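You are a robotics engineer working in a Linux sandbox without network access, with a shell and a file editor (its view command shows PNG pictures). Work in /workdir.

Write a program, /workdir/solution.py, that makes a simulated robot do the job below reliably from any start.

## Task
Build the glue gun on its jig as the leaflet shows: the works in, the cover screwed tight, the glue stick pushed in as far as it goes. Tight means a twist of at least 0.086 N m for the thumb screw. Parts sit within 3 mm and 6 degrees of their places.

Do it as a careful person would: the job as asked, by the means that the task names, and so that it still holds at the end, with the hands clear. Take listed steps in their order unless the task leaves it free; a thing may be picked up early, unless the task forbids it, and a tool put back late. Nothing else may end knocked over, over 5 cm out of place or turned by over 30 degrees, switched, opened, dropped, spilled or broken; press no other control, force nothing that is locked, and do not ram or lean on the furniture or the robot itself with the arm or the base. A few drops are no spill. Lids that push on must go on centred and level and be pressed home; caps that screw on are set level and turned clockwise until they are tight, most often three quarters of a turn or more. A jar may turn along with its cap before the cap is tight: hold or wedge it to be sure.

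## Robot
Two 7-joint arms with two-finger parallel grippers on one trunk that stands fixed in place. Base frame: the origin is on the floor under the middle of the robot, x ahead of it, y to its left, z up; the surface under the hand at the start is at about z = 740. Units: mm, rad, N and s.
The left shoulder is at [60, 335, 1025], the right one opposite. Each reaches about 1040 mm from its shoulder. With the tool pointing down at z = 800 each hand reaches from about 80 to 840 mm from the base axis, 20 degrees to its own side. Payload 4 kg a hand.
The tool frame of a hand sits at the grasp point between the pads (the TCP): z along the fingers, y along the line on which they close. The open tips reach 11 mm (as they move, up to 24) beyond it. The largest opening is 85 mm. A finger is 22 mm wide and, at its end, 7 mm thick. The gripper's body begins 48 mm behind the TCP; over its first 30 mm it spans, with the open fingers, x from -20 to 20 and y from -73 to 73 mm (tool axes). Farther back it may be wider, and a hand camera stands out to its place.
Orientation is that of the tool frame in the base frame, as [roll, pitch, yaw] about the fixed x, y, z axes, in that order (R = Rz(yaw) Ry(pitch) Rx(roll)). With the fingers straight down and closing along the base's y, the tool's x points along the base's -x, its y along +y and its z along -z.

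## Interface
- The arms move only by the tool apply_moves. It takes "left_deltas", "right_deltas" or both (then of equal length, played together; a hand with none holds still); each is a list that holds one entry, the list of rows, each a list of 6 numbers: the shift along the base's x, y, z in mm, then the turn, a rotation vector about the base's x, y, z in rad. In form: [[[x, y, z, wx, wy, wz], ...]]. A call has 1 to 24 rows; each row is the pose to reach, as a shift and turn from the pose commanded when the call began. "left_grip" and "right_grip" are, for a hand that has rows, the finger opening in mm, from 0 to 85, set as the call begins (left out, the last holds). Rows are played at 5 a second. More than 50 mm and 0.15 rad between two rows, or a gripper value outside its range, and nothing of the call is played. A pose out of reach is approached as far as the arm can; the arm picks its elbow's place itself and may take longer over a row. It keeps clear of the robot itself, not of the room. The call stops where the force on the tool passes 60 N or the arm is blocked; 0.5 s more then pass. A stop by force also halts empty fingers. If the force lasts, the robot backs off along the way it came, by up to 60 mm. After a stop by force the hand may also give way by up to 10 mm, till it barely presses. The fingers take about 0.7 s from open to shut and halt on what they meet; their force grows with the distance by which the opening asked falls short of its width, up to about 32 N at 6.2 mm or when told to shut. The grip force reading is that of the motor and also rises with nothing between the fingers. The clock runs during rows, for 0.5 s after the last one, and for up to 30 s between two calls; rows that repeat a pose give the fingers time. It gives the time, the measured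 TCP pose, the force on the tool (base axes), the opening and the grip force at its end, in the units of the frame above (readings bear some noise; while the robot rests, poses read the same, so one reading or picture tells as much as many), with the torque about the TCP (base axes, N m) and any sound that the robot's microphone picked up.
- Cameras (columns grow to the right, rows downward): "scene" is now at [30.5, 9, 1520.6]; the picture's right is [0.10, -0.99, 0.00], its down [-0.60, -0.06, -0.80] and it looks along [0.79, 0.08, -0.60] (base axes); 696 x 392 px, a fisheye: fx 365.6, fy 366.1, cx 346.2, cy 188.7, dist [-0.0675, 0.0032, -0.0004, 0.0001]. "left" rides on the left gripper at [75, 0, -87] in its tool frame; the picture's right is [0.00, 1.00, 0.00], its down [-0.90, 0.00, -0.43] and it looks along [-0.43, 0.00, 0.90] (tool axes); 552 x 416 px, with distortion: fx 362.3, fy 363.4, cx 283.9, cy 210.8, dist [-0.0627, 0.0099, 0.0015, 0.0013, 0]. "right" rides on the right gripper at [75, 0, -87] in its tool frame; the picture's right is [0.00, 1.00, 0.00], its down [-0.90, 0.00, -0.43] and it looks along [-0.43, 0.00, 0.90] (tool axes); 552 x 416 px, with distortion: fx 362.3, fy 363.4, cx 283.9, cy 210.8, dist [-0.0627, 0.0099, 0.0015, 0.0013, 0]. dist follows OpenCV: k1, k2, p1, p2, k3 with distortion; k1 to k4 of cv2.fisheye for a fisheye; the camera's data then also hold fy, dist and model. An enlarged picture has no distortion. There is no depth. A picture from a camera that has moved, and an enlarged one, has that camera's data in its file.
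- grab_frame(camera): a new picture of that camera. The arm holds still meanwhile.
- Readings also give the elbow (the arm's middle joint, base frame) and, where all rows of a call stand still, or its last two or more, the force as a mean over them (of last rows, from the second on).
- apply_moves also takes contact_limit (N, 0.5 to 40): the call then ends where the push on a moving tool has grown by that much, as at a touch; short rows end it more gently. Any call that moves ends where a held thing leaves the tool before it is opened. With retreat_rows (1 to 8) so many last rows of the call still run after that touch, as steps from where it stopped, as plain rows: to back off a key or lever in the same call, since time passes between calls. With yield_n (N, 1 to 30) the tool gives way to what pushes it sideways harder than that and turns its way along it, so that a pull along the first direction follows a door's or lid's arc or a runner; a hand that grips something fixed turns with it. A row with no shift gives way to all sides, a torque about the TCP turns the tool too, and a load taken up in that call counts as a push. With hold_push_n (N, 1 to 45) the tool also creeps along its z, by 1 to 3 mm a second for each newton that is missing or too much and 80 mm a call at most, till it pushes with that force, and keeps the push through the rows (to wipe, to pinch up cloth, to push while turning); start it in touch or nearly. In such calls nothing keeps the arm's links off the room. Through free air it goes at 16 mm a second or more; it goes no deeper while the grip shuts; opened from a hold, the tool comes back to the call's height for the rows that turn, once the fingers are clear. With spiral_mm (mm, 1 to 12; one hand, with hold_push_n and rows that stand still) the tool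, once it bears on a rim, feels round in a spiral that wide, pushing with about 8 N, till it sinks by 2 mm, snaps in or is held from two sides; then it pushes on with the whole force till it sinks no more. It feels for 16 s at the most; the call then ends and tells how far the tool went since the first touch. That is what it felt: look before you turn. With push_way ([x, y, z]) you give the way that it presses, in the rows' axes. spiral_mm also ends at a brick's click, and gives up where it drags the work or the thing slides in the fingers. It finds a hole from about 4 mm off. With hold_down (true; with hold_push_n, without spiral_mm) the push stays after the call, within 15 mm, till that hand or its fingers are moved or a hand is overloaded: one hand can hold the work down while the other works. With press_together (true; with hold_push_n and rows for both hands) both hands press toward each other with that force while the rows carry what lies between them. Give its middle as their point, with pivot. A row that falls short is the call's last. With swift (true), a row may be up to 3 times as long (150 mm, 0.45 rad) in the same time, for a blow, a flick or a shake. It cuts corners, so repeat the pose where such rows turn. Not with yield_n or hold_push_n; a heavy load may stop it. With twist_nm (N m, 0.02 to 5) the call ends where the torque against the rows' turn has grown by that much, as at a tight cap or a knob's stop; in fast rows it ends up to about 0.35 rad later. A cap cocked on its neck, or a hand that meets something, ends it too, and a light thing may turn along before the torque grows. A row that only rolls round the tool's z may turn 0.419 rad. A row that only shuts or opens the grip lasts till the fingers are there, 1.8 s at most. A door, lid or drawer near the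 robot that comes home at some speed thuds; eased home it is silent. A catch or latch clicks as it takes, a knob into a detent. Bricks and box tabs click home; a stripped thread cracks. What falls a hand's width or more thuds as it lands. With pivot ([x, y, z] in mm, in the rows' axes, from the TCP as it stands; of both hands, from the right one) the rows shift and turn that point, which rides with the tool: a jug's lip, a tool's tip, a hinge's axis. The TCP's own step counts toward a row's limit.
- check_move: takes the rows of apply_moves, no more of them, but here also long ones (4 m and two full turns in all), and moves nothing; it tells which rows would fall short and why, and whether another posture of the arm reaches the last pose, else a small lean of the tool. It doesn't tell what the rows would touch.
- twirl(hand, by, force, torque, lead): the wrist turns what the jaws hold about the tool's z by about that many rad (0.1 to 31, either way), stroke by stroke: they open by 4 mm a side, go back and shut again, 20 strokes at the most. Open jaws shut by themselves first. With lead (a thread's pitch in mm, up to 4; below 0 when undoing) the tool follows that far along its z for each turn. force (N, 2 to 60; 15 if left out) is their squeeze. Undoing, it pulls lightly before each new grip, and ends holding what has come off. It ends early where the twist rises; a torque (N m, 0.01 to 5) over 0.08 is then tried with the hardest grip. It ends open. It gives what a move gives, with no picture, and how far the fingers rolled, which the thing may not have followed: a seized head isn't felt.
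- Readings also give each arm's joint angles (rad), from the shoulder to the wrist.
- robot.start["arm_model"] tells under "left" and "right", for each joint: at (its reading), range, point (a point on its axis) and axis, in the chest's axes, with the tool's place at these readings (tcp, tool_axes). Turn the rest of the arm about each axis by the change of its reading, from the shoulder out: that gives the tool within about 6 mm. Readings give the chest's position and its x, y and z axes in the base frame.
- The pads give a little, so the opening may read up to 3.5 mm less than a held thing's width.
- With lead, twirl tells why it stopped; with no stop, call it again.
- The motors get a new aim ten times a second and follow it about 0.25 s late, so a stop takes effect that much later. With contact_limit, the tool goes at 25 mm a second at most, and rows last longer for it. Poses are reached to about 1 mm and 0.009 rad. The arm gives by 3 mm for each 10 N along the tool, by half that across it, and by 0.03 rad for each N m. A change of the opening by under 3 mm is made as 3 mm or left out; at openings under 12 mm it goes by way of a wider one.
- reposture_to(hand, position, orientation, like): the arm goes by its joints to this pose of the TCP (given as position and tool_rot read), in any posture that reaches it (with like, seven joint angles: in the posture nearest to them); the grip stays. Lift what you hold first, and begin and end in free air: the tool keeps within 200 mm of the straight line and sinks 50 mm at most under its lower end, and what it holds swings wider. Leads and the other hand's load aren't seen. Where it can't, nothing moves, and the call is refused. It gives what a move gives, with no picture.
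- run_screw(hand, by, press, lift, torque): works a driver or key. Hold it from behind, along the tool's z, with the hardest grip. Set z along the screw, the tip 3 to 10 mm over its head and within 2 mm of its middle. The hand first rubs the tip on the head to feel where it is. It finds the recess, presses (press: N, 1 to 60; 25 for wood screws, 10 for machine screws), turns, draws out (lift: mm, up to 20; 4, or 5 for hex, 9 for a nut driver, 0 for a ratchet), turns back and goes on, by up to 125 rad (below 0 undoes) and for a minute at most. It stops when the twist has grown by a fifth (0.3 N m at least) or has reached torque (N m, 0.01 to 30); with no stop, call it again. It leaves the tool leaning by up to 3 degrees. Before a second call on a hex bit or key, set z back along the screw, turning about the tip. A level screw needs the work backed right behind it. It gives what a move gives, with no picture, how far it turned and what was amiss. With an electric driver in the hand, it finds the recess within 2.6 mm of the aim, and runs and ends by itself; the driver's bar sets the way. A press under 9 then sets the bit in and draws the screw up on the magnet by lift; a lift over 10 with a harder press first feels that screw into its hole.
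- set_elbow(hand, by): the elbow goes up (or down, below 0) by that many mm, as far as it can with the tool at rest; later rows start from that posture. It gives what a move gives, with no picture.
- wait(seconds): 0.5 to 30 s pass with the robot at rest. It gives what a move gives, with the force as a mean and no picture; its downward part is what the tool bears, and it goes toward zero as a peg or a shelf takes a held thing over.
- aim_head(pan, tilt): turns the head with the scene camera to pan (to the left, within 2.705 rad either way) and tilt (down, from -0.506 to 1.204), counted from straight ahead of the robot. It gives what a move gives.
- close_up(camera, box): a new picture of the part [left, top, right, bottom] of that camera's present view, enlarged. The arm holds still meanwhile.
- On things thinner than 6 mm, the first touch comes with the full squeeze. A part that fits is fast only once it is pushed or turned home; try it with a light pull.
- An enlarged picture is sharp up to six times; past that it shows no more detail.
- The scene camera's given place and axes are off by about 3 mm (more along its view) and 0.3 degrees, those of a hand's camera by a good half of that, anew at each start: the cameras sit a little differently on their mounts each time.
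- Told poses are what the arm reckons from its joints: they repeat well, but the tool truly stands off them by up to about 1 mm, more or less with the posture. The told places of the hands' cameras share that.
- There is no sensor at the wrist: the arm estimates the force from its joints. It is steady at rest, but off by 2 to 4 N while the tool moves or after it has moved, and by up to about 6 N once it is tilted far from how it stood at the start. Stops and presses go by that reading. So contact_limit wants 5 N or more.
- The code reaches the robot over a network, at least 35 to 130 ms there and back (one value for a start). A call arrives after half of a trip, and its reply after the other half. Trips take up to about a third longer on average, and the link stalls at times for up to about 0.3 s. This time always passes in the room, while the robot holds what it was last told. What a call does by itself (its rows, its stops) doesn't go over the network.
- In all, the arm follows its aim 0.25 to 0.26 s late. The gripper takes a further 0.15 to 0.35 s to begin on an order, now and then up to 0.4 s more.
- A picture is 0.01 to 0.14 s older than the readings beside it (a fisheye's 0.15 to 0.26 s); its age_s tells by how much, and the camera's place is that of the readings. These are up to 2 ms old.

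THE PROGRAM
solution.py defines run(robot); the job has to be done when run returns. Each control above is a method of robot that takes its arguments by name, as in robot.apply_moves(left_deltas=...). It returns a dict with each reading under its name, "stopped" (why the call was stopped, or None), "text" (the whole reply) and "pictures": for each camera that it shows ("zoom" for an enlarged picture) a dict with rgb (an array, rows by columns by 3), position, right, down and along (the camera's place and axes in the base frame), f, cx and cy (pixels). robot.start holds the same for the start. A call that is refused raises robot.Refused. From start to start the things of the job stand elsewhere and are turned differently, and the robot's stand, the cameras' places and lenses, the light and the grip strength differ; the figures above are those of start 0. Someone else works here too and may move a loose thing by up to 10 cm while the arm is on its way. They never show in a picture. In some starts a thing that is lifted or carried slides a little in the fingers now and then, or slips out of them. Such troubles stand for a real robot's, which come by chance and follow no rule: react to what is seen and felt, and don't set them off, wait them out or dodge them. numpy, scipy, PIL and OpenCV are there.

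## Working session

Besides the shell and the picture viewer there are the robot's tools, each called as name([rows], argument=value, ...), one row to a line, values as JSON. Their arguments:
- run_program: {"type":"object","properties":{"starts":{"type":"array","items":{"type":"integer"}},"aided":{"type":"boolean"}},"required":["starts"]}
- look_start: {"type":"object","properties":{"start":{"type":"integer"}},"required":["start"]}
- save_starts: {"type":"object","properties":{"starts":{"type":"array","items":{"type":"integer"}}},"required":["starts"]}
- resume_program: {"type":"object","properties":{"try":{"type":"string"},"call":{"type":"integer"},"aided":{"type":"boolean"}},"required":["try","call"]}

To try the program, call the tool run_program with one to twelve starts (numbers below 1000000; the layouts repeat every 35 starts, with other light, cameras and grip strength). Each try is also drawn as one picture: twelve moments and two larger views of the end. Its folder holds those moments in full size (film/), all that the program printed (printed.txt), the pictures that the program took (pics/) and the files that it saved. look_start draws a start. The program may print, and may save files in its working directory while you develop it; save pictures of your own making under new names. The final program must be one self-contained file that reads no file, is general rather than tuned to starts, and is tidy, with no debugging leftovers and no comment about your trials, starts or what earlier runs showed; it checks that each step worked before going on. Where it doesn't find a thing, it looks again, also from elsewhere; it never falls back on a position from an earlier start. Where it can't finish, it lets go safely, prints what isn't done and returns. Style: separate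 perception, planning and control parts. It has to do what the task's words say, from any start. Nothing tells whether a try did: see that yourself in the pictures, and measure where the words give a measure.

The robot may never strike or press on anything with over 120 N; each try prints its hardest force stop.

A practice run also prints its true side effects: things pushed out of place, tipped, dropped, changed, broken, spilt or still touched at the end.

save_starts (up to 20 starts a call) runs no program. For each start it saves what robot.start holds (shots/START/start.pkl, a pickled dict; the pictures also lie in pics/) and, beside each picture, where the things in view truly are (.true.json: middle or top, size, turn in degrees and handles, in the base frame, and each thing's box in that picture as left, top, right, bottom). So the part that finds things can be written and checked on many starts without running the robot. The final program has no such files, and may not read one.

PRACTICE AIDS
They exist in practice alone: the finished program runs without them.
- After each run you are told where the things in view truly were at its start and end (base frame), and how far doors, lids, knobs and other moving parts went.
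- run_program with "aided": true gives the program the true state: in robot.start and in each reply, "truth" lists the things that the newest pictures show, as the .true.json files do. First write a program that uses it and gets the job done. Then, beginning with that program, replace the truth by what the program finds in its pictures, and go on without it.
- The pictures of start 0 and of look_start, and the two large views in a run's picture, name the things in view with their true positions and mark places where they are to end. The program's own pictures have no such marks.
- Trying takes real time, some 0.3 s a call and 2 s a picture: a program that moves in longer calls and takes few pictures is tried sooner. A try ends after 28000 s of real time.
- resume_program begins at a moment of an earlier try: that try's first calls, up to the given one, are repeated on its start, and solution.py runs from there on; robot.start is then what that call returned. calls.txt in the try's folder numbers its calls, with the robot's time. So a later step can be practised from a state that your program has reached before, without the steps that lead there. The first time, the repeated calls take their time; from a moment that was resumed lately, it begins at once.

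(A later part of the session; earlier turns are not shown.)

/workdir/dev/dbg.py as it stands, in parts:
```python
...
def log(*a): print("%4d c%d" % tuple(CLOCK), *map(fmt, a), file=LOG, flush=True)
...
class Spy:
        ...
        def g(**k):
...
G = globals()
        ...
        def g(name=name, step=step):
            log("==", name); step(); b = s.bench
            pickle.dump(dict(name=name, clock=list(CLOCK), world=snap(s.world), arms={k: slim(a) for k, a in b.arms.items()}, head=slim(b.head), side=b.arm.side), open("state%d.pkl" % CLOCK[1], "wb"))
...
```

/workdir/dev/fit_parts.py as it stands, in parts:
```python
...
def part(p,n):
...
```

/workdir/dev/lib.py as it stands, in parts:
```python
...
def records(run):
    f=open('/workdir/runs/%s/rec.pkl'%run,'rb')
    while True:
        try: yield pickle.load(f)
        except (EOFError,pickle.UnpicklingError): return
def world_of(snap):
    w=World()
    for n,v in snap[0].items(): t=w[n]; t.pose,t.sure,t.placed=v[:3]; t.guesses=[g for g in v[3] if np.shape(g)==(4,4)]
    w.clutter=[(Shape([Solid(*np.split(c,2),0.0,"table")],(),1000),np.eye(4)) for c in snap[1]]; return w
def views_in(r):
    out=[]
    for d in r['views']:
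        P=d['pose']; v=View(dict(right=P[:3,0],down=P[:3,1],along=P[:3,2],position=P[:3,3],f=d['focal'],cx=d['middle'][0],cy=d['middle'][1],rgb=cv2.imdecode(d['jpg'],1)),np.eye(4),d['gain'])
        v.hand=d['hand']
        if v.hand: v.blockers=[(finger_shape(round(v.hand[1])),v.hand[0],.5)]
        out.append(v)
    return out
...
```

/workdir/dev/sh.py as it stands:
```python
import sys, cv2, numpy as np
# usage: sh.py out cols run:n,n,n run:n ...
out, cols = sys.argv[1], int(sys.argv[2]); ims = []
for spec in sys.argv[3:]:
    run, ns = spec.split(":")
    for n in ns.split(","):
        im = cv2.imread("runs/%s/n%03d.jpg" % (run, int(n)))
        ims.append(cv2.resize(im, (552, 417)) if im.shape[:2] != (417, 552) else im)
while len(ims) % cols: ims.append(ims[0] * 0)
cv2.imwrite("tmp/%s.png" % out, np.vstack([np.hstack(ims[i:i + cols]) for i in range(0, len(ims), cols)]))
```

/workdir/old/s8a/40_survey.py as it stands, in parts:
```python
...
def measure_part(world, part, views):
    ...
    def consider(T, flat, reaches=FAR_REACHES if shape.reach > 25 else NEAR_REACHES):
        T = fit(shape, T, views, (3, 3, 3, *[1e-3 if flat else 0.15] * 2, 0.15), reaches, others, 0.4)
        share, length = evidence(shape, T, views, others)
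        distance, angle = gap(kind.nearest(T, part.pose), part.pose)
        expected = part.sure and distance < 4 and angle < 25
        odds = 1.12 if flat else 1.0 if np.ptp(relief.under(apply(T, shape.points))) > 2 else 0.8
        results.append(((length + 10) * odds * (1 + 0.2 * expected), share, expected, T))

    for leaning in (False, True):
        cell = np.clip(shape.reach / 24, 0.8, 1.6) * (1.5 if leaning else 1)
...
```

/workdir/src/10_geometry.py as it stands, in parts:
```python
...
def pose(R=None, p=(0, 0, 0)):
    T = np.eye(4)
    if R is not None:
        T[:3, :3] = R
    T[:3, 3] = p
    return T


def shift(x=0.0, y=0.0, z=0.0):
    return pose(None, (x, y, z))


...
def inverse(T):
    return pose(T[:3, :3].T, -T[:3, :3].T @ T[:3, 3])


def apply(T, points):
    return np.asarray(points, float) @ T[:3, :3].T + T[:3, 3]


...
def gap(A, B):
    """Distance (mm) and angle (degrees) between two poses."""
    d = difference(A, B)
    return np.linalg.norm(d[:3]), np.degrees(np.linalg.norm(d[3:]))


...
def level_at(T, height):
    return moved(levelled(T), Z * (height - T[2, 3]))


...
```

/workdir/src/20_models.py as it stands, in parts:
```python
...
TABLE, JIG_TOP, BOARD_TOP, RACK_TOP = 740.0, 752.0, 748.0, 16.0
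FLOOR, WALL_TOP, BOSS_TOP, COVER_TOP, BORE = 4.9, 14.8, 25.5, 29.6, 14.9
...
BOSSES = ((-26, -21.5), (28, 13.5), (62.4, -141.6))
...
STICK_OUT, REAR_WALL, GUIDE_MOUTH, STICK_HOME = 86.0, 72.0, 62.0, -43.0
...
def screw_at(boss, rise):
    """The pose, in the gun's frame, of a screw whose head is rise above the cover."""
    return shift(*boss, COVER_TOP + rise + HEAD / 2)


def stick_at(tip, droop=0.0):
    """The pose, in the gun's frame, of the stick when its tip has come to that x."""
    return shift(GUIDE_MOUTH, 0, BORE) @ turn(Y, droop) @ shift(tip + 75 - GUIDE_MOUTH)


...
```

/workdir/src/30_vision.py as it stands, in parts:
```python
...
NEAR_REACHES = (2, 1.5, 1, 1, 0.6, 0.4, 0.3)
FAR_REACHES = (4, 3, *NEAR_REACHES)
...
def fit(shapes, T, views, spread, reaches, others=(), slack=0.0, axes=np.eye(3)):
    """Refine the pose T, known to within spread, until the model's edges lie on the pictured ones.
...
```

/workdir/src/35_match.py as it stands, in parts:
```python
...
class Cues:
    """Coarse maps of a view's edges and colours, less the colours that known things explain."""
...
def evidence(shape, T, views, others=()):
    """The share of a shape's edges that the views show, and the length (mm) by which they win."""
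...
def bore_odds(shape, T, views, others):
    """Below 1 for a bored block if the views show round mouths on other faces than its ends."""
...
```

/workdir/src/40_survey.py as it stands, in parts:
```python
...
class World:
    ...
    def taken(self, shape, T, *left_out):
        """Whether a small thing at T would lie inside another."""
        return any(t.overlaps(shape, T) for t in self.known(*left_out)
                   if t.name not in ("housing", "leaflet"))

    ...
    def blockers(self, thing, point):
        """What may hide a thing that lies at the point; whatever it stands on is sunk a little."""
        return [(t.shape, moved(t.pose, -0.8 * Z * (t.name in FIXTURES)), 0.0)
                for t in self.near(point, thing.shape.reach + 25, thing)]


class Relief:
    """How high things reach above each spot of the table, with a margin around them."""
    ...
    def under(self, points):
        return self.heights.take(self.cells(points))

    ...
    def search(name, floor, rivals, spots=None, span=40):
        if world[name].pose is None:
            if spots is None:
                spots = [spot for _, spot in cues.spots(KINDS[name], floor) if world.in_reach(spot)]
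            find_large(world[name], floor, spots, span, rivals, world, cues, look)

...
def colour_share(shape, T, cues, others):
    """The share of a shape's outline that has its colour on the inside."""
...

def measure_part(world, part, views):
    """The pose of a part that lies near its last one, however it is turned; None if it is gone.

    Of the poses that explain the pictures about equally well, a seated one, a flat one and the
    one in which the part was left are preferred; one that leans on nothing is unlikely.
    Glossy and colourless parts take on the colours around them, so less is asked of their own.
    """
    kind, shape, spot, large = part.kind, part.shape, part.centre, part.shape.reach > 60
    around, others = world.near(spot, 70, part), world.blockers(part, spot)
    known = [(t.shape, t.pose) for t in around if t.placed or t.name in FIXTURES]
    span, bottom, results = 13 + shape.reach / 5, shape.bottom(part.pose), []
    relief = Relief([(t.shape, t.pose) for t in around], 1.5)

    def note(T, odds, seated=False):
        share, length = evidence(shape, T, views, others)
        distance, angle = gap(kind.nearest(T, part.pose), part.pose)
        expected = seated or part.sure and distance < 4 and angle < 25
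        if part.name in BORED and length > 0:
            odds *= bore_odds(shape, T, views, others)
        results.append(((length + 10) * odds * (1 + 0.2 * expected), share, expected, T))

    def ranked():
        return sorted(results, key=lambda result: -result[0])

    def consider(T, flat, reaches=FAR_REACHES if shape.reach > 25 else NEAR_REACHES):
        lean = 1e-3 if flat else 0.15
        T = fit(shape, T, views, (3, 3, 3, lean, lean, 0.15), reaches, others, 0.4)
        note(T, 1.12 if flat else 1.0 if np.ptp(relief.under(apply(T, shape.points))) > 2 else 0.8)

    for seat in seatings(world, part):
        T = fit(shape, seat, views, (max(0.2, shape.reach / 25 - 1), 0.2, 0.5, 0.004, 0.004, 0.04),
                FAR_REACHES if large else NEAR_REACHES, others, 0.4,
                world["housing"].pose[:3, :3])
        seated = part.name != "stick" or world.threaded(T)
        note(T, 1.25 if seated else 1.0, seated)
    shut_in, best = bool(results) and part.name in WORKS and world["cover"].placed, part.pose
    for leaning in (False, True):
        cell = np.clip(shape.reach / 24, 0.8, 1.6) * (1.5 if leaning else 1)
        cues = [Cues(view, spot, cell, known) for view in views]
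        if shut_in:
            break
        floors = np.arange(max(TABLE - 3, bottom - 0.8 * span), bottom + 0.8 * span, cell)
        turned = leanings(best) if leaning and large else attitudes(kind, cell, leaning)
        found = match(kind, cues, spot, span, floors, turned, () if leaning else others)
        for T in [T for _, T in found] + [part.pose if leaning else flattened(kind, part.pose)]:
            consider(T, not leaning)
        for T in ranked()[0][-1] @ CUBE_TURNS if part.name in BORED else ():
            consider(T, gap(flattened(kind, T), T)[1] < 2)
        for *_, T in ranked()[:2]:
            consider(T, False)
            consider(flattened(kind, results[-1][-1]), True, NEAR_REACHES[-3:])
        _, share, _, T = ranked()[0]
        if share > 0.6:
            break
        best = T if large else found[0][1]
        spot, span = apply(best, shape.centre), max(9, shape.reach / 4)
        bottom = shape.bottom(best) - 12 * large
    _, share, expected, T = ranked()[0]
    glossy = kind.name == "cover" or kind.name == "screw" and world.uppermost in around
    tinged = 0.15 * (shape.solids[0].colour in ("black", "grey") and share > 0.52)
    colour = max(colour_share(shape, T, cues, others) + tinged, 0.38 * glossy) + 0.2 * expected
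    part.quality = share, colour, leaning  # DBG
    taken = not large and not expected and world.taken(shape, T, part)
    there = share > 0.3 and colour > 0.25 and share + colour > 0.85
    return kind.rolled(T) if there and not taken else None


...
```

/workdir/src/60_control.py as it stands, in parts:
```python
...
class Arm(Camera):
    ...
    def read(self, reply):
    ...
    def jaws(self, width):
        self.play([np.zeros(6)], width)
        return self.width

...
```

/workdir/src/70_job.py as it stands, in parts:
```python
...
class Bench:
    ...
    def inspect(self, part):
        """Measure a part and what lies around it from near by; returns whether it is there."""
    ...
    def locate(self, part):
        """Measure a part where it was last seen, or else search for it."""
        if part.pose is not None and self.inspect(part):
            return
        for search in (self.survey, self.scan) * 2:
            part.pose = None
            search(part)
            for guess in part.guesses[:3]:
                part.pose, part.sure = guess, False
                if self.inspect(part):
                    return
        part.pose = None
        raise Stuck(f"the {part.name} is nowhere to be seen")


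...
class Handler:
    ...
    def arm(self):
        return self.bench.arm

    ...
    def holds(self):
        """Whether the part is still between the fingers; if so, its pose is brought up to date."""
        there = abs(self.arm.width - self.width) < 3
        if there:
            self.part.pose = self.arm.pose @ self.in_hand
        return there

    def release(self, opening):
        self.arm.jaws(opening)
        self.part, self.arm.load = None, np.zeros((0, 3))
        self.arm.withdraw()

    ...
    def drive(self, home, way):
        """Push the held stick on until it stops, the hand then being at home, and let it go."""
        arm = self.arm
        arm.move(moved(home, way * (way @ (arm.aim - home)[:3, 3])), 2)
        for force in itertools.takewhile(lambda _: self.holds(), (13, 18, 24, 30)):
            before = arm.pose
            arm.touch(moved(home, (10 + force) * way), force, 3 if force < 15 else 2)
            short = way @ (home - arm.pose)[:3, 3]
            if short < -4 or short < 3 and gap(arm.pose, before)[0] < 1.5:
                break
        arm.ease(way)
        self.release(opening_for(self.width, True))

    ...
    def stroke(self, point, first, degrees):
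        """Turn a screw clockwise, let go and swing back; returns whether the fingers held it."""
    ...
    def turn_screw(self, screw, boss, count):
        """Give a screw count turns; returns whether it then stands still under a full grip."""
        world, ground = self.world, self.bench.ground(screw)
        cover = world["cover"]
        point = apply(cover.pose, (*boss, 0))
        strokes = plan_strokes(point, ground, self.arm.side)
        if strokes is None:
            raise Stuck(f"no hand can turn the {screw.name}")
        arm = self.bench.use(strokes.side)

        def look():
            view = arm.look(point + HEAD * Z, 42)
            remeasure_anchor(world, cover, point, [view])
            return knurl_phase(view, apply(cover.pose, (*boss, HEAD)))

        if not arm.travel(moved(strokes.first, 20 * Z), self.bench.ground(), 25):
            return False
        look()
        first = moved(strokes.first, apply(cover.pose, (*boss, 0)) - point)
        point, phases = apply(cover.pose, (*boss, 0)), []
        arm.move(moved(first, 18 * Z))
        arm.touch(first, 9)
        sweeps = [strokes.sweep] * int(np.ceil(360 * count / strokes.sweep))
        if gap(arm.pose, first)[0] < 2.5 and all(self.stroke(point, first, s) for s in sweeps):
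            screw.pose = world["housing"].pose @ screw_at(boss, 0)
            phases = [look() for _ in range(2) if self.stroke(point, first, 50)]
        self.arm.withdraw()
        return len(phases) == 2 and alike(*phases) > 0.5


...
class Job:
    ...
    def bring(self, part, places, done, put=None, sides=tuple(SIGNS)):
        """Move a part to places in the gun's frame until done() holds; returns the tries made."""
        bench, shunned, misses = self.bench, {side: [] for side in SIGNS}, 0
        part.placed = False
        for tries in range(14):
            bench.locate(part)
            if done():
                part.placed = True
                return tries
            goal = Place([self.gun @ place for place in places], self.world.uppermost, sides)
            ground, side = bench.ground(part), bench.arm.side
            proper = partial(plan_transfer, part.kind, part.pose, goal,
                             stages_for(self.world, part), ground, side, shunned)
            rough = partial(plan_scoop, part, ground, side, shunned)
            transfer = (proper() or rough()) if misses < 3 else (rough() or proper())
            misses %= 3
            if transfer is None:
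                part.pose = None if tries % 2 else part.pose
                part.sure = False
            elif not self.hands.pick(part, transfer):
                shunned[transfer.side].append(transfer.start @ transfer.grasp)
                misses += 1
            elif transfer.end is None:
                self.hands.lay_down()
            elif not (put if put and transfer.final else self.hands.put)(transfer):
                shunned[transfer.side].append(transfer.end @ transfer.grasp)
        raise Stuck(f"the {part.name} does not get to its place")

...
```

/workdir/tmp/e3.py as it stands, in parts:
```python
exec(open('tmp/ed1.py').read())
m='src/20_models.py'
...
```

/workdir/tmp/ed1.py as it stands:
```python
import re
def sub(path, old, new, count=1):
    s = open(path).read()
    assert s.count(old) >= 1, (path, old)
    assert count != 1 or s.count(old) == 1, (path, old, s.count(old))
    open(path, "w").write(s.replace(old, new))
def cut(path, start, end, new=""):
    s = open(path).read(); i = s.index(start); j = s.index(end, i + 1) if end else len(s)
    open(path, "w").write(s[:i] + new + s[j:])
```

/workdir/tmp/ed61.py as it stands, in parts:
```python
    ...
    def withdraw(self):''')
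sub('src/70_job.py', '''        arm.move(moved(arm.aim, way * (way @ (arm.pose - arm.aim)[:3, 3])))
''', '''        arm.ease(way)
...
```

```bash
cd /workdir && python dev/sh.py a 3 058_start143:121,122,125 058_start146:125,126,139 && echo ok; grep -h -A12 " drive" runs/05[2-8]_*/log.txt | grep "measure stick" | awk '{print $5,$6,$7,$8}' | sort -k3 -n | tr '\n' ';' | cut -c1-1800; sed -n '/^def colour_share/,/^def /p' src/*.py
```

```text
ok
NOTFOUND (0.57 0.00 True);NOTFOUND (0.64 0.00 True);ok (0.78 0.27 False);NOTFOUND (0.53 0.32 True);ok (0.59 0.68 True);ok (0.76 0.72 False);ok (0.74 0.80 False);ok (0.61 0.81 False);ok (0.68 0.86 False);ok (0.83 0.90 False);ok (0.68 0.91 False);ok (0.66 0.95 False);ok (0.68 0.95 False);ok (0.57 0.96 True);ok (0.68 0.96 False);ok (0.85 0.96 False);ok (0.76 0.97 False);ok (0.61 0.98 False);ok (0.61 0.98 False);ok (0.72 0.98 False);ok (0.78 0.98 False);ok (0.65 0.99 False);ok (0.67 1.01 False);ok (0.72 1.02 False);ok (0.68 1.03 False);ok (0.69 1.03 False);ok (0.71 1.03 False);ok (0.78 1.03 False);ok (0.79 1.03 False);ok (0.82 1.03 False);ok (0.71 1.04 False);ok (0.78 1.04 False);ok (0.66 1.05 False);ok (0.68 1.06 False);ok (0.75 1.06 False);ok (0.76 1.06 False);ok (0.77 1.06 False);ok (0.77 1.06 False);ok (0.81 1.06 False);ok (0.87 1.06 False);ok (0.71 1.07 False);ok (0.75 1.07 False);ok (0.76 1.07 False);ok (0.77 1.08 False);ok (0.86 1.08 False);ok (0.75 1.09 False);ok (0.78 1.09 False);ok (0.80 1.09 False);ok (0.84 1.09 False);ok (0.74 1.10 False);ok (0.77 1.10 False);ok (0.78 1.10 False);ok (0.83 1.10 False);ok (0.85 1.10 False);ok (0.88 1.10 False);ok (0.72 1.11 False);ok (0.74 1.11 False);ok (0.74 1.11 False);ok (0.77 1.11 False);ok (0.83 1.11 False);ok (0.74 1.12 False);ok (0.75 1.12 False);ok (0.76 1.12 False);ok (0.77 1.12 False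);ok (0.79 1.12 False);ok (0.85 1.12 False);ok (0.73 1.13 False);ok (0.75 1.13 False);ok (0.78 1.13 False);ok (0.69 1.14 False);ok (0.74 1.14 False);ok (0.78 1.14 False);ok (0.79 1.14 False);ok (0.76 1.15 False);ok (0.77 1.15 False);ok (0.72 1.16 False);ok (0.77 1.16 False);ok (0.78 1.16 False);ok (0.82 1.18 False);
def colour_share(shape, T, cues, others):
    """The share of a shape's outline that has its colour on the inside."""
    shares = []
    for c in cues:
        trace = Trace(c.view, shape, T, others)
        inside = np.round(c.place(trace.points - 1.5 * trace.side)).astype(int) + c.BORDER
        tints = np.array([c.layer(s.colour) for s in shape.solids])[trace.owner]
        shares.extend(c.maps[tints, inside[:, 1], inside[:, 0]][trace.outline])
    return np.mean(shares) if shares else 0.0


def flattened(kind, T):
```

View /workdir/tmp/a.png

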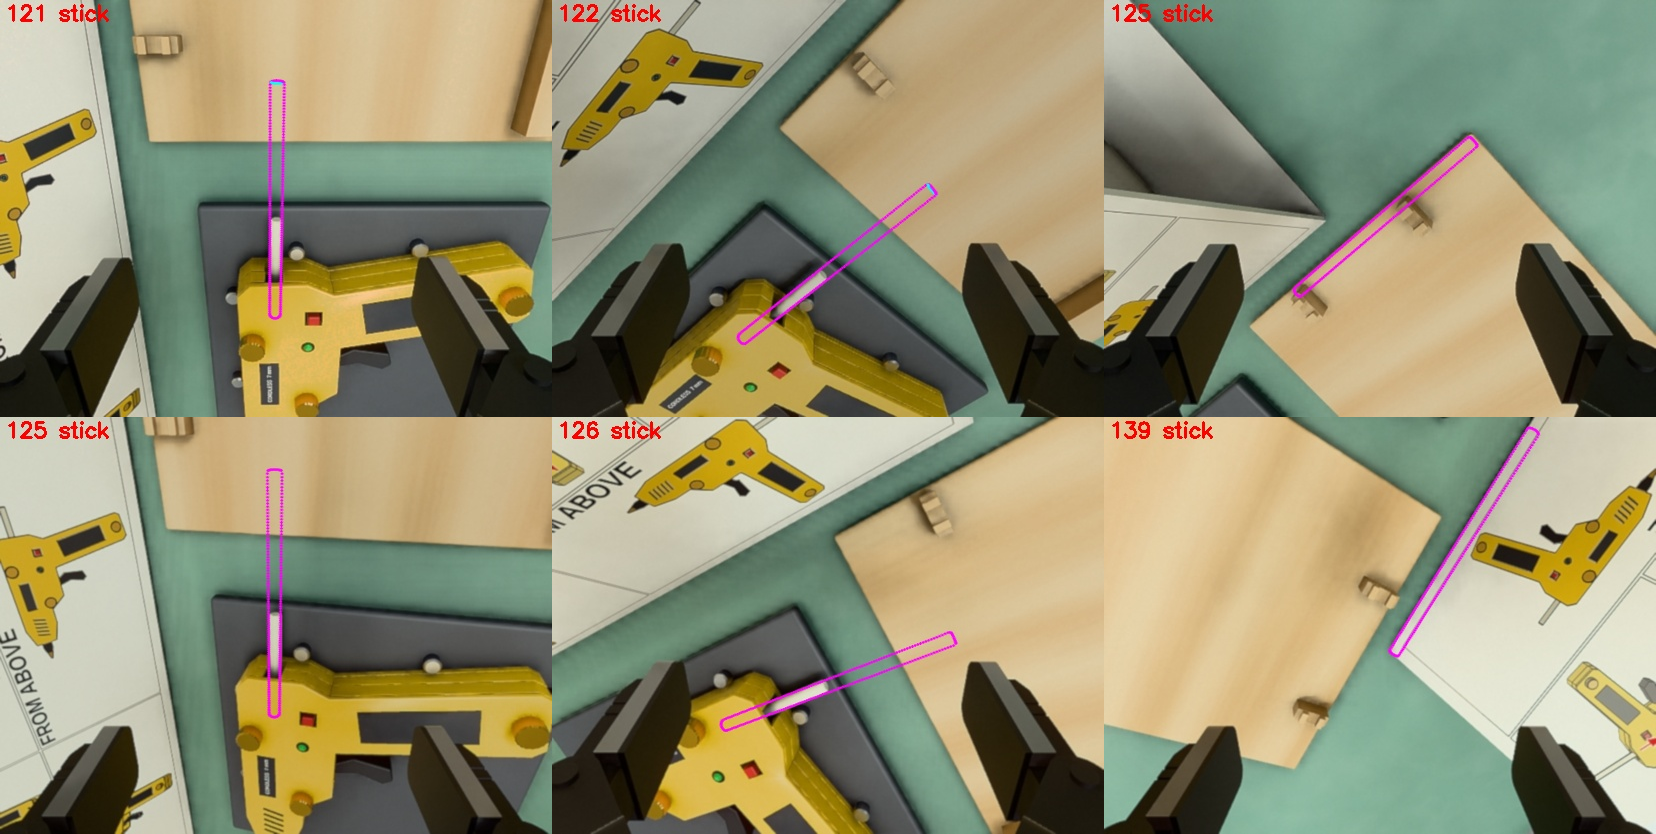

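```bash
cd /workdir && cat dev/q27.py; sed -n '/^class Cues/,/def layer/p' src/35_match.py | head -50; grep -n -A8 "def taken" src/40_survey.py; grep -h -A1 "== the glue stick" runs/0[45]*/log.txt | grep "measure stick" | awk '{print $7}' | sort -n | head -8 | tr '\n' ' '; for d in runs/058_*; do grep "error trigger" $d/log.txt | awk '{printf "%s:%s ", $1, $NF}' | tr -d ')]'; echo; done
```

```text
exec(open('/workdir/dev/lib.py').read())
from multiprocessing import Pool
import re
cv2.setNumThreads(1)
pat=sys.argv[1]
def one(run):
    out=[]; L=open('/workdir/runs/%s/log.txt'%run).read().split('\n'); n=0
    for r in records(run):
        if r['what']=='part':
            old=[l for l in L if ' c%d '%r['call'] in l and 'measure' in l][0]; m=re.search(r'(ok|NOTFOUND) \((.*?)\) at \[(.*?)\]',old)
            if float(m[2].split()[0])>0.62 and m[1]=='ok': continue
            W=world_of(r['world']); x=W[r['name']]; n+=1
            t=time.time(); T=measure_part(W,x,views_in(r)); c=None if T is None else apply(T,x.shape.centre)
            same=(T is None)==(m[1]!='ok') and (T is None or np.abs(c-np.array(m[3].split(),float)).max()<0.7)
            g=inverse(W['housing'].pose)
            if not same or T is None: out.append('%s c%d %s old %s (%s) %s | new %s %s %s %.0fs %s'%(run[4:],r['call'],x.name,m[1],m[2],apply(g,np.array(m[3].split(),float)).round(1),np.round(x.quality,2),None if T is None else apply(g,c).round(1),None if T is None else T[2,:3].round(2),time.time()-t,old.split()[-2:]))
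    return '\n'.join(out+['%s %s'%(run,n)])
with Pool(2) as p: print(*[x for x in p.map(one,[os.path.basename(d) for d in sorted(glob.glob('/workdir/runs/'+pat))],1) if x],sep='\n')
class Cues:
    """Coarse maps of a view's edges and colours, less the colours that known things explain."""

    DIRECTIONS, BORDER = 8, 40

    def __init__(self, view, spot, cell, known=()):
        self.view, self.cell = view, max(cell, view.pixel(spot))
        size = np.round(view.size * view.pixel(spot) / self.cell).astype(int)
        self.scale = size / view.size
        light = cv2.resize(view.light, tuple(size), interpolation=cv2.INTER_AREA)
        colours, free = colour_maps(light), np.ones(size[::-1], np.float32)
        for shape, T in known:
            patches = [(s.colour, s.corners, s.radius) for s in shape.solids]
            for colour, corners, radius in patches + [("black", m.outline, 0) for m in shape.marks]:
                hull = cv2.convexHull(np.round(self.place(apply(T, corners))).astype(np.int32))
                inside = cv2.fillConvexPoly(np.zeros_like(free), hull, 1)
                cv2.polylines(inside, [hull], True, 1, 1 + int(2 * (radius + 1) / self.cell))
                if colour not in BACKDROP:
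                    free *= 1 - inside * np.minimum(4 * colours[colour], 1)
        self.colours = {name: colour * free for name, colour in colours.items()}
        self.maps = np.pad(edge_maps(light, self.DIRECTIONS) + list(self.colours.values()),
                           ((0, 0), (self.BORDER,) * 2, (self.BORDER,) * 2))

    def place(self, points):
        return (self.view.project(points) + 0.5) * self.scale - 0.5

    def layer(self, colour):
66:    def taken(self, shape, T, *left_out):
67-        """Whether a small thing at T would lie inside another."""
68-        return any(t.overlaps(shape, T) for t in self.known(*left_out)
69-                   if t.name not in ("housing", "leaflet"))
70-
71-    def threaded(self, T):
72-        """Whether the stick, lying at T, runs into the opening in the gun's rear."""
73-        x, y, z = apply(inverse(T) @ self["housing"].pose, (REAR_WALL, 0, BORE))
74-        return np.hypot(y, z) < 5 and abs(x) < 100
0.41 0.69 0.83 0.85 0.86 0.86 0.86 0.86 390: 625:0.8 1484:-6.1 1503:1.3 
485:0.2 780:-0.1 1697:-6.4 1722:0.5 
432:-0.3 694:-0.4 1825:-6.7 1849:2.9 1866:-1.3 
504:1.2 697:1.2 1603:0.5 
701:0.1 897:0.2 
484: 729:-0.1 1605:4.8 1623:-1.3 
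625:0.7 849:0.6 2019:-4.7 2039:1.6 
379:-0.6 573:-0.6 
417:-0.3 636:-0.6 1527:-7.2 1545: 
652:0.4 911:-0.4 1825:-6.9 1845:2.2 
798:-0.7 1056:-1.3 1882:-5.7 1902: 
757:-0.1 959:-0.6 1831:-6.7 1849:2.5 
```

```bash
cd /workdir && cat > dev/q41.py <<'E'
exec(open('/workdir/dev/lib.py').read())
import inspect
src=open('/workdir/src/40_survey.py').read(); i=src.index('def measure_part'); j=src.index('\n\n\ndef ',i)
exec(src[i:j].replace("    _, share, expected, T = ranked()[0]\n","    _, share, expected, T = ranked()[0]\n    part.results=ranked()\n"))
for a in sys.argv[1:]:
    run,call=a.split(':')
    for r in records(run):
        if r['what']=='part' and r['call']==int(call):
            W=world_of(r['world']); x=W[r['name']]; g=inverse(W['housing'].pose)
            for home in (0,1):
                if home: x.pose=W['housing'].pose@stick_at(STICK_HOME)
                T=measure_part(W,x,views_in(r)); print(a,apply(g,x.centre).round(1),T is not None,x.quality)
                for s,sh,e,P in x.results[:5]: print('   %.0f %.2f %s'%(s,sh,e),(g@P)[:3,3].round(1),(g@P)[:3,0].round(2))
E
OMP_NUM_THREADS=1 python dev/q41.py 058_start143:794 058_start146:824; sed -n '/^def evidence/,/^def /p' src/*.py | head -24
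```

```text
058_start143:794 [111.1  -1.7  14.5] False (np.float64(0.5690090110485009), np.float64(8.615246770204976e-06), True)
   179 0.57 False [117.4 -35.8  10.4] [-0.08  0.98 -0.16]
   173 0.56 False [117.9 -35.   11.4] [-0.09  0.98 -0.19]
   170 0.57 False [116.9 -46.    9.8] [0.12 0.97 0.2 ]
   170 0.58 False [115.5 -47.    7.1] [0.11 0.98 0.19]
   119 0.45 False [124.1 -30.   23. ] [ 0.01  1.   -0.  ]
058_start143:794 [32.   0.  14.9] True (np.float64(0.6710570323213713), np.float64(0.9823309898376464), False)
   107 0.67 True [32.7 -0.  14.7] [ 1.   -0.02 -0.  ]
   103 0.70 True [32.3 -0.5 13.8] [-1.    0.02  0.  ]
   103 0.70 True [32.3 -0.4 13.9] [ 1.   -0.02 -0.  ]
   103 0.70 True [32.4 -0.4 13.9] [-1.    0.02  0.  ]
   103 0.70 True [32.4 -0.4 13.9] [ 1.   -0.02 -0.  ]
058_start146:824 [109.1  -0.   14.3] False (np.float64(0.5648475980529007), np.float64(2.2894439098308794e-05), True)
   199 0.56 False [115.  -27.    7.2] [ 0.01  1.   -0.  ]
   199 0.56 False [115.  -27.    7.2] [ 0.01  1.   -0.  ]
   187 0.58 False [114.1 -25.6   5.2] [-0.03  1.   -0.08]
   176 0.53 False [116.5 -28.3  10.6] [0.01 1.   0.  ]
   172 0.61 False [111.4 -33.3  -0.8] [-0.03  1.   -0.07]
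058_start146:824 [32.   0.  14.9] True (np.float64(0.7914073860497141), np.float64(1.10869140625), False)
   125 0.79 True [32.5  0.3 13.1] [-1.  0.  0.]
   121 0.78 True [32.4  0.3 13. ] [ 1. -0. -0.]
   120 0.77 True [32.3  0.3 12.9] [-1.    0.01  0.  ]
   119 0.77 True [32.3  0.3 12.9] [ 1.   -0.01 -0.  ]
   113 0.64 True [38.7  0.  14.5] [ 1.  0. -0.]
def evidence(shape, T, views, others=()):
    """The share of a shape's edges that the views show, and the length (mm) by which they win."""
    shown = length = 0.0
    for view in views:
        trace = Trace(view, shape, T, others)
        if len(trace.points) > 5:
            slack = 0.25 + 0.6 * trace.pixel
            error, contrast = trace.edges(2 * slack)
            weights = np.where(trace.outline, 1, 0.5) * trace.length
            shown += weights @ (contrast / (contrast + 4) * np.exp(-(error / slack) ** 2 / 2))
            length += weights.sum()
    return shown / max(length, 1.0), shown - 0.3 * length


def bore_odds(shape, T, views, others):
```

```bash
cd /workdir && grep -n -A7 "def overlaps" src/40_survey.py; cat > dev/q42.py <<'E'
exec(open('/workdir/dev/lib.py').read())
from multiprocessing import Pool
cv2.setNumThreads(1)
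def one(run):
    r=[r for r in records(run) if r['what']=='part' and r['name']=='cover'][-1]; out=[]
    for boss in BOSSES:
        W=world_of(r['world']); V=views_in(r); c=W['cover']
        if not out: C=level_at(measure_part(W,c,V),JIG_TOP+COVER_TOP)
        c.pose=C; c.placed=True; W['housing'].pose=C@shift(z=-COVER_TOP)
        x=W['screw 1']; x.pose=W['housing'].pose@screw_at(boss,4); x.sure=False
        T=measure_part(W,x,V); out.append('%s %.2f %.2f'%('FOUND' if T is not None else 'no',*x.quality[:2]))
    return run+' '+' | '.join(out)
with Pool(2) as p: print(*p.map(one,[os.path.basename(d) for d in sorted(glob.glob('/workdir/runs/058_*'))][:8],1),sep='\n')
E
OMP_NUM_THREADS=1 python dev/q42.py; grep -h "measure screw . ok" runs/05[5-8]*/log.txt | awk '{z=$0; sub(/.*at \[/,"",z); sub(/\].*/,"",z); n=split(z,a," "); if (a[3]>775) print substr($7,2)}' | sort -n | awk '{v[NR]=$1} END{print NR, v[1], v[2], v[3], v[5], v[10], v[int(NR/4)], v[int(NR/2)]}'
```

```text
20:    def overlaps(self, shape, T):
21-        """Whether a good part of the main body of the shape at T lies inside this thing."""
22-        body = shape.points[shape.owner[shape.edge] == 0]
23-        core = apply(inverse(self.pose) @ T, 0.6 * body[::3] + 0.4 * shape.solids[0].centre)
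24-        return (np.min([s.distance(core) for s in self.shape.solids], axis=0) < 1).mean() > 0.25
25-
26-
27-class World:
058_start125 no 0.54 0.38 | FOUND 0.40 0.58 | no 0.58 0.38
058_start127 no 0.42 0.38 | FOUND 0.55 0.38 | FOUND 0.46 0.58
058_start140 no 0.35 0.38 | no 0.55 0.38 | no 0.87 0.38
058_start142 no 0.49 0.38 | no 0.73 0.38 | no 0.42 0.38
058_start143 no 0.87 0.38 | no 0.70 0.38 | no 0.68 0.38
058_start144 no 0.55 0.38 | no 0.70 0.38 | no 0.57 0.38
058_start145 no 0.50 0.38 | no 0.49 0.38 | FOUND 0.61 0.38
058_start146 no 0.87 0.38 | FOUND 0.50 0.38 | no 0.68 0.38
234 0.52 0.54 0.54 0.56 0.57 0.61 0.65
```

```bash
cd /workdir && cp -r src old/src_058 && cat > tmp/e4.py <<'E'
exec(open('tmp/ed1.py').read())
j='src/70_job.py'
sub(j,'''    def release(self, opening):
        self.arm.jaws(opening)
''','''    def release(self, opening):
        self.arm.jaws(opening)
''')
sub(j,'''            short = way @ (home - arm.pose)[:3, 3]
            if short < -4 or short < 3 and gap(arm.pose, before)[0] < 1.5:
''','''            short = way @ (home - arm.pose)[:3, 3]
            if not self.holds() or short < -4 or short < 3 and gap(arm.pose, before)[0] < 1.5:
''')
sub(j,'''        for force in itertools.takewhile(lambda _: self.holds(), (13, 18, 24, 30)):
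''','''        for force in (13, 18, 24, 30) if self.holds() else ():
''')
sub(j,'''        """Measure a part where it was last seen, or else search for it."""
        if part.pose is not None and self.inspect(part):
            return
''','''        """Measure a part where it was last seen, or else search for it.

        A stick inside the gun shows too little of itself for a search, so it is looked for there.
        """
        if part.pose is not None and self.inspect(part):
            return
        hidden = [self.world["housing"].pose @ stick_at(STICK_HOME)] * (part.name == "stick")
''')
sub(j,"for guess in part.guesses[:3]:","for guess in hidden + part.guesses[:3]:")
sub(j,'''                misses += 1
''','''                part.pose = None if transfer.end is None else part.pose
                misses += 1
''')
sub(j,'''        if gap(arm.pose, first)[0] < 2.5 and all(self.stroke(point, first, s) for s in sweeps):
''','''        arrived = gap(arm.pose, first)[0] < 2.5
        if arrived and arm.jaws(0) < 2:
            screw.pose = None
        elif arrived and all(self.stroke(point, first, sweep) for sweep in sweeps):
''')
s='src/40_survey.py'
sub(s,'''        note(T, 1.12 if flat else 1.0 if np.ptp(relief.under(apply(T, shape.points))) > 2 else 0.8)
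''','''        odds = 1.12 if flat else 1.0 if np.ptp(relief.under(apply(T, shape.points))) > 2 else 0.8
        mere_edge = part.name == "stick" and colour_share(shape, T, cues, others) < 0.15
        note(T, 0.1 if mere_edge else odds)
''')
sub(s,'''    taken = not large and not expected and world.taken(shape, T, part)
''','''    taken = kind.name != "cover" and not expected and world.taken(shape, T, part)
''')
E
python tmp/e4.py && OMP_NUM_THREADS=1 python dev/q41.py 058_start143:794 058_start146:824 058_start143:835 058_start146:913 | grep -v "^  "; grep -n "guesses" src/*.py; grep -n -A22 "def jaws" src/60_control.py; grep -n -A12 "def withdraw" src/60_control.py
```

```text
058_start143:794 [111.1  -1.7  14.5] True (np.float64(0.6710570323213713), np.float64(0.9843071818351745), False)
058_start143:794 [32.   0.  14.9] True (np.float64(0.6710570323213713), np.float64(0.9823309898376464), False)
058_start146:824 [109.1  -0.   14.3] True (np.float64(0.6442363573528778), np.float64(0.8631621122360229), False)
058_start146:824 [32.   0.  14.9] True (np.float64(0.7914073860497141), np.float64(1.10869140625), False)
058_start143:835 [262.   47.3  15.5] False (np.float64(0.8472484417785039), np.float32(0.27368003), False)
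058_start143:835 [32.   0.  14.9] True (np.float64(0.7095302550451611), np.float64(0.641471517086029), False)
058_start146:913 [265.5  57.8  11.5] False (np.float64(0.865011719858583), np.float32(0.30360094), False)
058_start146:913 [32.   0.  14.9] False (np.float64(0.5718424571480474), np.float64(0.20505781639367343), True)
src/40_survey.py:14:        self.guesses = []
src/40_survey.py:136:    for T in best[:3] + thing.guesses[:1]:
src/40_survey.py:146:    thing.guesses = [T for length, T in sorted(results, key=lambda item: -item[0]) if length > 0]
src/40_survey.py:147:    thing.pose = next(iter(thing.guesses), None)
src/40_survey.py:214:        part.pose, part.sure, part.guesses = None, False, []
src/40_survey.py:219:                if all(gap(T, P)[0] > 12 for P in part.guesses):
src/40_survey.py:220:                    part.guesses.append(T)
src/40_survey.py:221:                    part.pose = part.guesses[0]
src/70_job.py:159:            for guess in hidden + part.guesses[:3]:
159:    def jaws(self, width):
160-        self.play([np.zeros(6)], width)
161-        return self.width
162-
163-    def look(self, centre, radius):
164-        picture = self.close_up(centre, radius, self.pose @ self.mount, self.size[0] / self.size[1])
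165-        view = View(picture, self.pose @ self.correction @ inverse(self.pose), self.gain)
166-        view.blockers = [(finger_shape(round(self.width)), self.pose, 0.5)]
167-        return view
168-
169-    def calibrate(self):
170-        """Learn the camera's colour cast and its true place; returns how well that went."""
171-        spot = np.r_[self.pose[:2, 3], TABLE]
172-        self.gain = self.gain * white_balance(self.look(spot, 80), spot, (50, 50))
173-        self.correction, views, widths = np.eye(4), [], []
174-        for width in (44, 22):
175-            widths.append(self.jaws(width))
176-            view = self.look(apply(self.pose, 12 * Z), width / 2 + 8)
177-            view.pose, view.blockers = inverse(self.pose) @ view.pose, []
178-            views.append(view)
179-        self.correction, share = mount_error(widths, views)
180-        return share
124:    def withdraw(self):
125-        """Draw the fingers back along the pads, then up."""
126-        back = backed(self.aim, 12)
127-        self.follow(line(self.aim, back, 4) + line(back, moved(back, 25 * Z), 9))
128-
129-    def untwist(self):
130-        """Rise into free air and go home by the joints, into the posture that the plans assume."""
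131-        aloft = np.r_[(self.aim + self.home)[:2, 3] / 2, self.home[2, 3]]
132-        self.move(moved(self.aim, 30 * Z))
133-        self.move(moved(self.aim, aloft - self.aim[:3, 3]) @ turn(Z, self.roll / 5), 40)
134-        angles = Rotation.from_matrix(self.home[:3, :3]).as_euler("xyz")
135-        with suppress(self.robot.Refused):
136-            self.read(self.robot.reposture_to(hand=self.side, position=self.home[:3, 3].tolist(),
```

```bash
cd /workdir && cat > tmp/e5.py <<'E'
exec(open('tmp/ed1.py').read())
sub('src/40_survey.py','''    taken = kind.name != "cover" and not expected and world.taken(shape, T, part)
''','''    taken = not large and not expected and world.taken(shape, T, part)
''')
E
python tmp/e5.py; sed -e "s/if float(m\[2\].split()\[0\])>0.62 and m\[1\]=='ok': continue/if r['name']!='stick' or n>=3: continue/" -e "s/return '\\\\n'.join(out+\['%s %s'%(run,n)\])/return '\\\\n'.join(out)/" dev/q27.py > dev/q43.py; OMP_NUM_THREADS=1 timeout 570 python dev/q43.py '05[4568]_*' | cut -c1-220
```

```text
start87 c801 stick old ok (0.63 0.96 False) [246.5  62.5  11.1] | new [0.63 0.89 1.  ] [239.   62.3  11.5] [-0.  0.  1.] 4s ['(n122', 'n123)']
start143 c794 stick old NOTFOUND (0.57 0.00 True) [111.1  -1.7  14.5] | new [0.67 0.98 0.  ] [32.7 -0.  14.7] [-0.  0.  1.] 7s ['(n121', 'n122)']
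start143 c831 stick old NOTFOUND (0.53 0.32 True) [-239.8 -177.2   -0.5] | new [0.54 0.32 1.  ] [-242.9 -165.2   -5.4] [ 0. -0.  1.] 3s ['(n123', 'n124)']
start146 c824 stick old NOTFOUND (0.64 0.00 True) [109.1  -0.   14.3] | new [0.64 0.86 0.  ] [38.7  0.  14.5] [-0.  0.  1.] 7s ['(n125', 'n126)']
start146 c860 stick old NOTFOUND (0.42 0.07 True) [267.5  45.3  15.5] | new [0.35 0.33 1.  ] None None 4s ['(n127', 'n128)']
```

```bash
cd /workdir && grep -n "_REACHES *=\|REACHES, .*=" src/*.py; cat > dev/q44.py <<'E'
exec(open('/workdir/dev/lib.py').read())
from multiprocessing import Pool
cv2.setNumThreads(1)
def one(run):
    L=open('/workdir/runs/%s/log.txt'%run).read().split('\n'); c0=[int(l.split()[1][1:]) for l in L if l.endswith(' drive')]
    if not c0: return
    r=[r for r in records(run) if r['what']=='part' and r['name']=='stick' and r['call']>c0[0]][0]
    W=world_of(r['world']); x=W['stick']; V=views_in(r); G=W['housing'].pose; x.pose=G@stick_at(STICK_HOME); others=W.blockers(x,x.centre); out=[]
    for step,reaches in ((7,FAR_REACHES),(4,NEAR_REACHES)):
        res=[]
        for tip in np.arange(STICK_HOME,-20,step):
            T=fit(x.shape,G@stick_at(tip),V,(2,0.2,0.5,0.004,0.004,0.04),reaches,others,0.4,G[:3,:3]); res.append((evidence(x.shape,T,V,others)[1],(inverse(G)@T)[0,3]-32))
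        out.append(max(res)[1])
    return out
with Pool(2) as p: a=np.array([x for x in p.map(one,[os.path.basename(d) for d in sorted(glob.glob('/workdir/runs/05[4568]_*'))],1) if x])
for c in a.T: print(np.sort(c).round(1))
E
OMP_NUM_THREADS=1 python dev/q44.py; grep -A3 " c801 " runs/054_start87/log.txt | cut -c1-150
```

```text
src/30_vision.py:6:NEAR_REACHES = (2, 1.5, 1, 1, 0.6, 0.4, 0.3)
src/30_vision.py:7:FAR_REACHES = (4, 3, *NEAR_REACHES)
src/40_survey.py:356:        poses = [fit(shape, T, [view], spread, NEAR_REACHES, axes=hand[:3, :3]) for T in starts]
[-0.8 -0.3 -0.3 -0.2 -0.2 -0.1 -0.  -0.  -0.   0.1  0.1  0.1  0.2  0.3  0.4  0.4  0.4  0.5  0.5  0.5  0.5  0.5  0.6  0.6  0.7  0.7  0.7  0.7  0.7  0.7  0.8
  0.8  0.8  0.8  0.8  0.8  1.   1.   1.   1.   1.1  1.1  1.1  1.2  5.   6.2  6.7  6.7]
[-1.  -0.8 -0.3 -0.2 -0.2 -0.1 -0.  -0.  -0.   0.1  0.1  0.1  0.2  0.3  0.4  0.4  0.4  0.5  0.5  0.5  0.5  0.6  0.6  0.6  0.6  0.6  0.7  0.7  0.7  0.7  0.7
  0.8  0.8  0.8  0.9  0.9  0.9  1.   1.   1.1  1.2  1.7  4.2  4.5  4.5  4.5  6.8 11.4]
1557 c801   measure stick ok (0.63 0.96 False) at [ 750.1 -275.8  763.1] moved [ 1.7 -0.1 -4.4] up (0.00 0.00 1.00) (n122 n123)
1557 c801  plan stick (right 7 final 1.63 0 0) 1.2s
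1570 c806  pick ((0.86 150.65) (0.70 0.07)) width 6.70 
1572 c808   held ((0.84 35.14) (0.73 37.37)) [ 0.3  0.5  0.1 -0.  -0.1 -0.1] n124
1572 c808   anchor cover (0.72 64.25) [-0.8 -0.6  0.1] rise -0.03 
```

```bash
cd /workdir && cat > tmp/e6.py <<'E'
exec(open('tmp/ed1.py').read())
s='src/40_survey.py'
sub(s,'''        odds = 1.12 if flat else 1.0 if np.ptp(relief.under(apply(T, shape.points))) > 2 else 0.8
        mere_edge = part.name == "stick" and colour_share(shape, T, cues, others) < 0.15
        note(T, 0.1 if mere_edge else odds)
''','''        note(T, 1.12 if flat else 1.0 if np.ptp(relief.under(apply(T, shape.points))) > 2 else 0.8)
''')
sub(s,'''            odds *= bore_odds(shape, T, views, others)
        results''','''            odds *= bore_odds(shape, T, views, others)
        if part.name == "stick" and length > 0:
            odds *= colour_share(shape, T, cues, others)
        results''')
sub(s,'''    relief = Relief([(t.shape, t.pose) for t in around], 1.5)

    def note''','''    relief = Relief([(t.shape, t.pose) for t in around], 1.5)
    cell = np.clip(shape.reach / 24, 0.8, 1.6)
    cues = [Cues(view, spot, cell, known) for view in views]

    def note''')
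sub(s,'''    for leaning in (False, True):
        cell = np.clip(shape.reach / 24, 0.8, 1.6) * (1.5 if leaning else 1)
        cues = [Cues(view, spot, cell, known) for view in views]
        if shut_in:
            break
''','''    for leaning in (False, True):
        if shut_in:
            break
        if leaning:
            cell *= 1.5
            cues = [Cues(view, spot, cell, known) for view in views]
''')
sub(s,'''    Glossy and colourless parts take on the colours around them, so less is asked of their own.
''','''    Glossy and colourless parts take on the colours around them, so less is asked of their own;
    only its colour tells the stick from the two edges of a plate.
''')
E
python tmp/e6.py; cat > dev/q45.py <<'E'
exec(open('/workdir/dev/lib.py').read())
from multiprocessing import Pool
import re
cv2.setNumThreads(1)
def one(run):
    L=open('/workdir/runs/%s/log.txt'%run).read().split('\n'); c0=[int(l.split()[1][1:]) for l in L if l.endswith(' drive')]
    if not c0: return
    R=[r for r in records(run) if r['what']=='part' and r['name']=='stick']
    r=[r for r in R if r['call']>c0[0]][0]
    W=world_of(r['world']); x=W['stick']; G=W['housing'].pose; x.pose=G@stick_at(STICK_HOME+1)
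    T=measure_part(W,x,views_in(r)); out=[np.nan if T is None else (inverse(G)@T)[0,3]-32, x.quality[1]]
    r=R[0]; old=[l for l in L if ' c%d '%r['call'] in l and 'measure' in l][0]; m=re.search(r'(ok|NOTFOUND) \((.*?)\) at \[(.*?)\]',old)
    W=world_of(r['world']); x=W['stick']; T=measure_part(W,x,views_in(r))
    d=np.nan if T is None else np.linalg.norm(T[:3,3]-np.array(m[3].split(),float))
    if not d<2 or not abs(out[0])<1.8: print(run,r['call'],m[1],d,out)
    return out+[d,x.quality[1]]
with Pool(2) as p: a=np.array([x for x in p.map(one,[os.path.basename(d) for d in sorted(glob.glob('/workdir/runs/05[4568]_*'))],1) if x])
for c in a.T: print(np.sort(c).round(2)[[0,1,2,5,12,24,36,-6,-4,-3,-2,-1]])
E
OMP_NUM_THREADS=1 timeout 570 python dev/q45.py
```

```text
054_start87 801 ok 7.512216947942773 [np.float64(0.6506237428749486), np.float64(1.1113739728927612)]
[-0.53 -0.29 -0.24 -0.06  0.13  0.56  0.75  0.96  1.01  1.09  1.1   1.21]
[0.9  0.91 0.95 0.98 1.03 1.08 1.13 1.14 1.15 1.15 1.16 1.17]
[0.01 0.03 0.03 0.04 0.04 0.05 0.07 0.11 0.19 0.2  0.27 7.51]
[0.71 0.86 0.86 0.87 0.91 0.96 0.97 0.97 0.98 0.98 0.98 0.98]
```

```bash
cd /workdir && sed -i 's/for home in (0,1):/for home in (0,):/; s/x.results\[:5\]/x.results[:8]/' dev/q41.py && OMP_NUM_THREADS=1 python dev/q41.py 054_start87:801; sed -e "s#lib.py').read())#lib.py').read().replace('/workdir/src/','/workdir/old/src_058/'))#; s#'/workdir/src/40#'/workdir/old/src_058/40#" dev/q41.py > tmp/q41old.py; OMP_NUM_THREADS=1 python tmp/q41old.py 054_start87:801; python dev/sh.py a 2 054_start87:122,123
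```

```text
054_start87:801 [246.4  60.8  15.5] True (np.float64(0.6280062442813437), np.float32(0.8914948), True)
   209 0.63 False [239.   62.3  11.5] [-1.   -0.01 -0.  ]
   188 0.63 False [238.9  62.3  11.5] [-1.   -0.01 -0.  ]
   188 0.57 False [246.6  62.5  10.7] [-1.   -0.01  0.  ]
   187 0.63 False [238.8  62.3  11.5] [-1.   -0.01 -0.  ]
   179 0.56 False [246.6  62.5  10.6] [-1.   -0.01  0.  ]
   175 0.56 False [246.6  62.5  10.6] [-1.   -0.01  0.  ]
   169 0.58 False [246.6  62.4  10.8] [-1.   -0.01  0.  ]
   159 0.56 False [246.7  62.5  10.6] [-1.   -0.01  0.  ]
054_start87:801 [246.4  60.8  15.5] True (np.float64(0.6280062442813437), np.float32(0.8914948), True)
   235 0.63 False [239.   62.3  11.5] [-1.   -0.01 -0.  ]
   210 0.63 False [238.9  62.3  11.5] [-1.   -0.01 -0.  ]
   209 0.63 False [238.8  62.3  11.5] [-1.   -0.01 -0.  ]
   195 0.57 False [246.6  62.5  10.7] [-1.   -0.01  0.  ]
   186 0.56 False [246.6  62.5  10.6] [-1.   -0.01  0.  ]
   186 0.56 False [246.6  62.5  10.6] [-1.   -0.01  0.  ]
   180 0.58 False [246.6  62.4  10.8] [-1.   -0.01  0.  ]
   166 0.56 False [246.7  62.5  10.6] [-1.   -0.01  0.  ]
```

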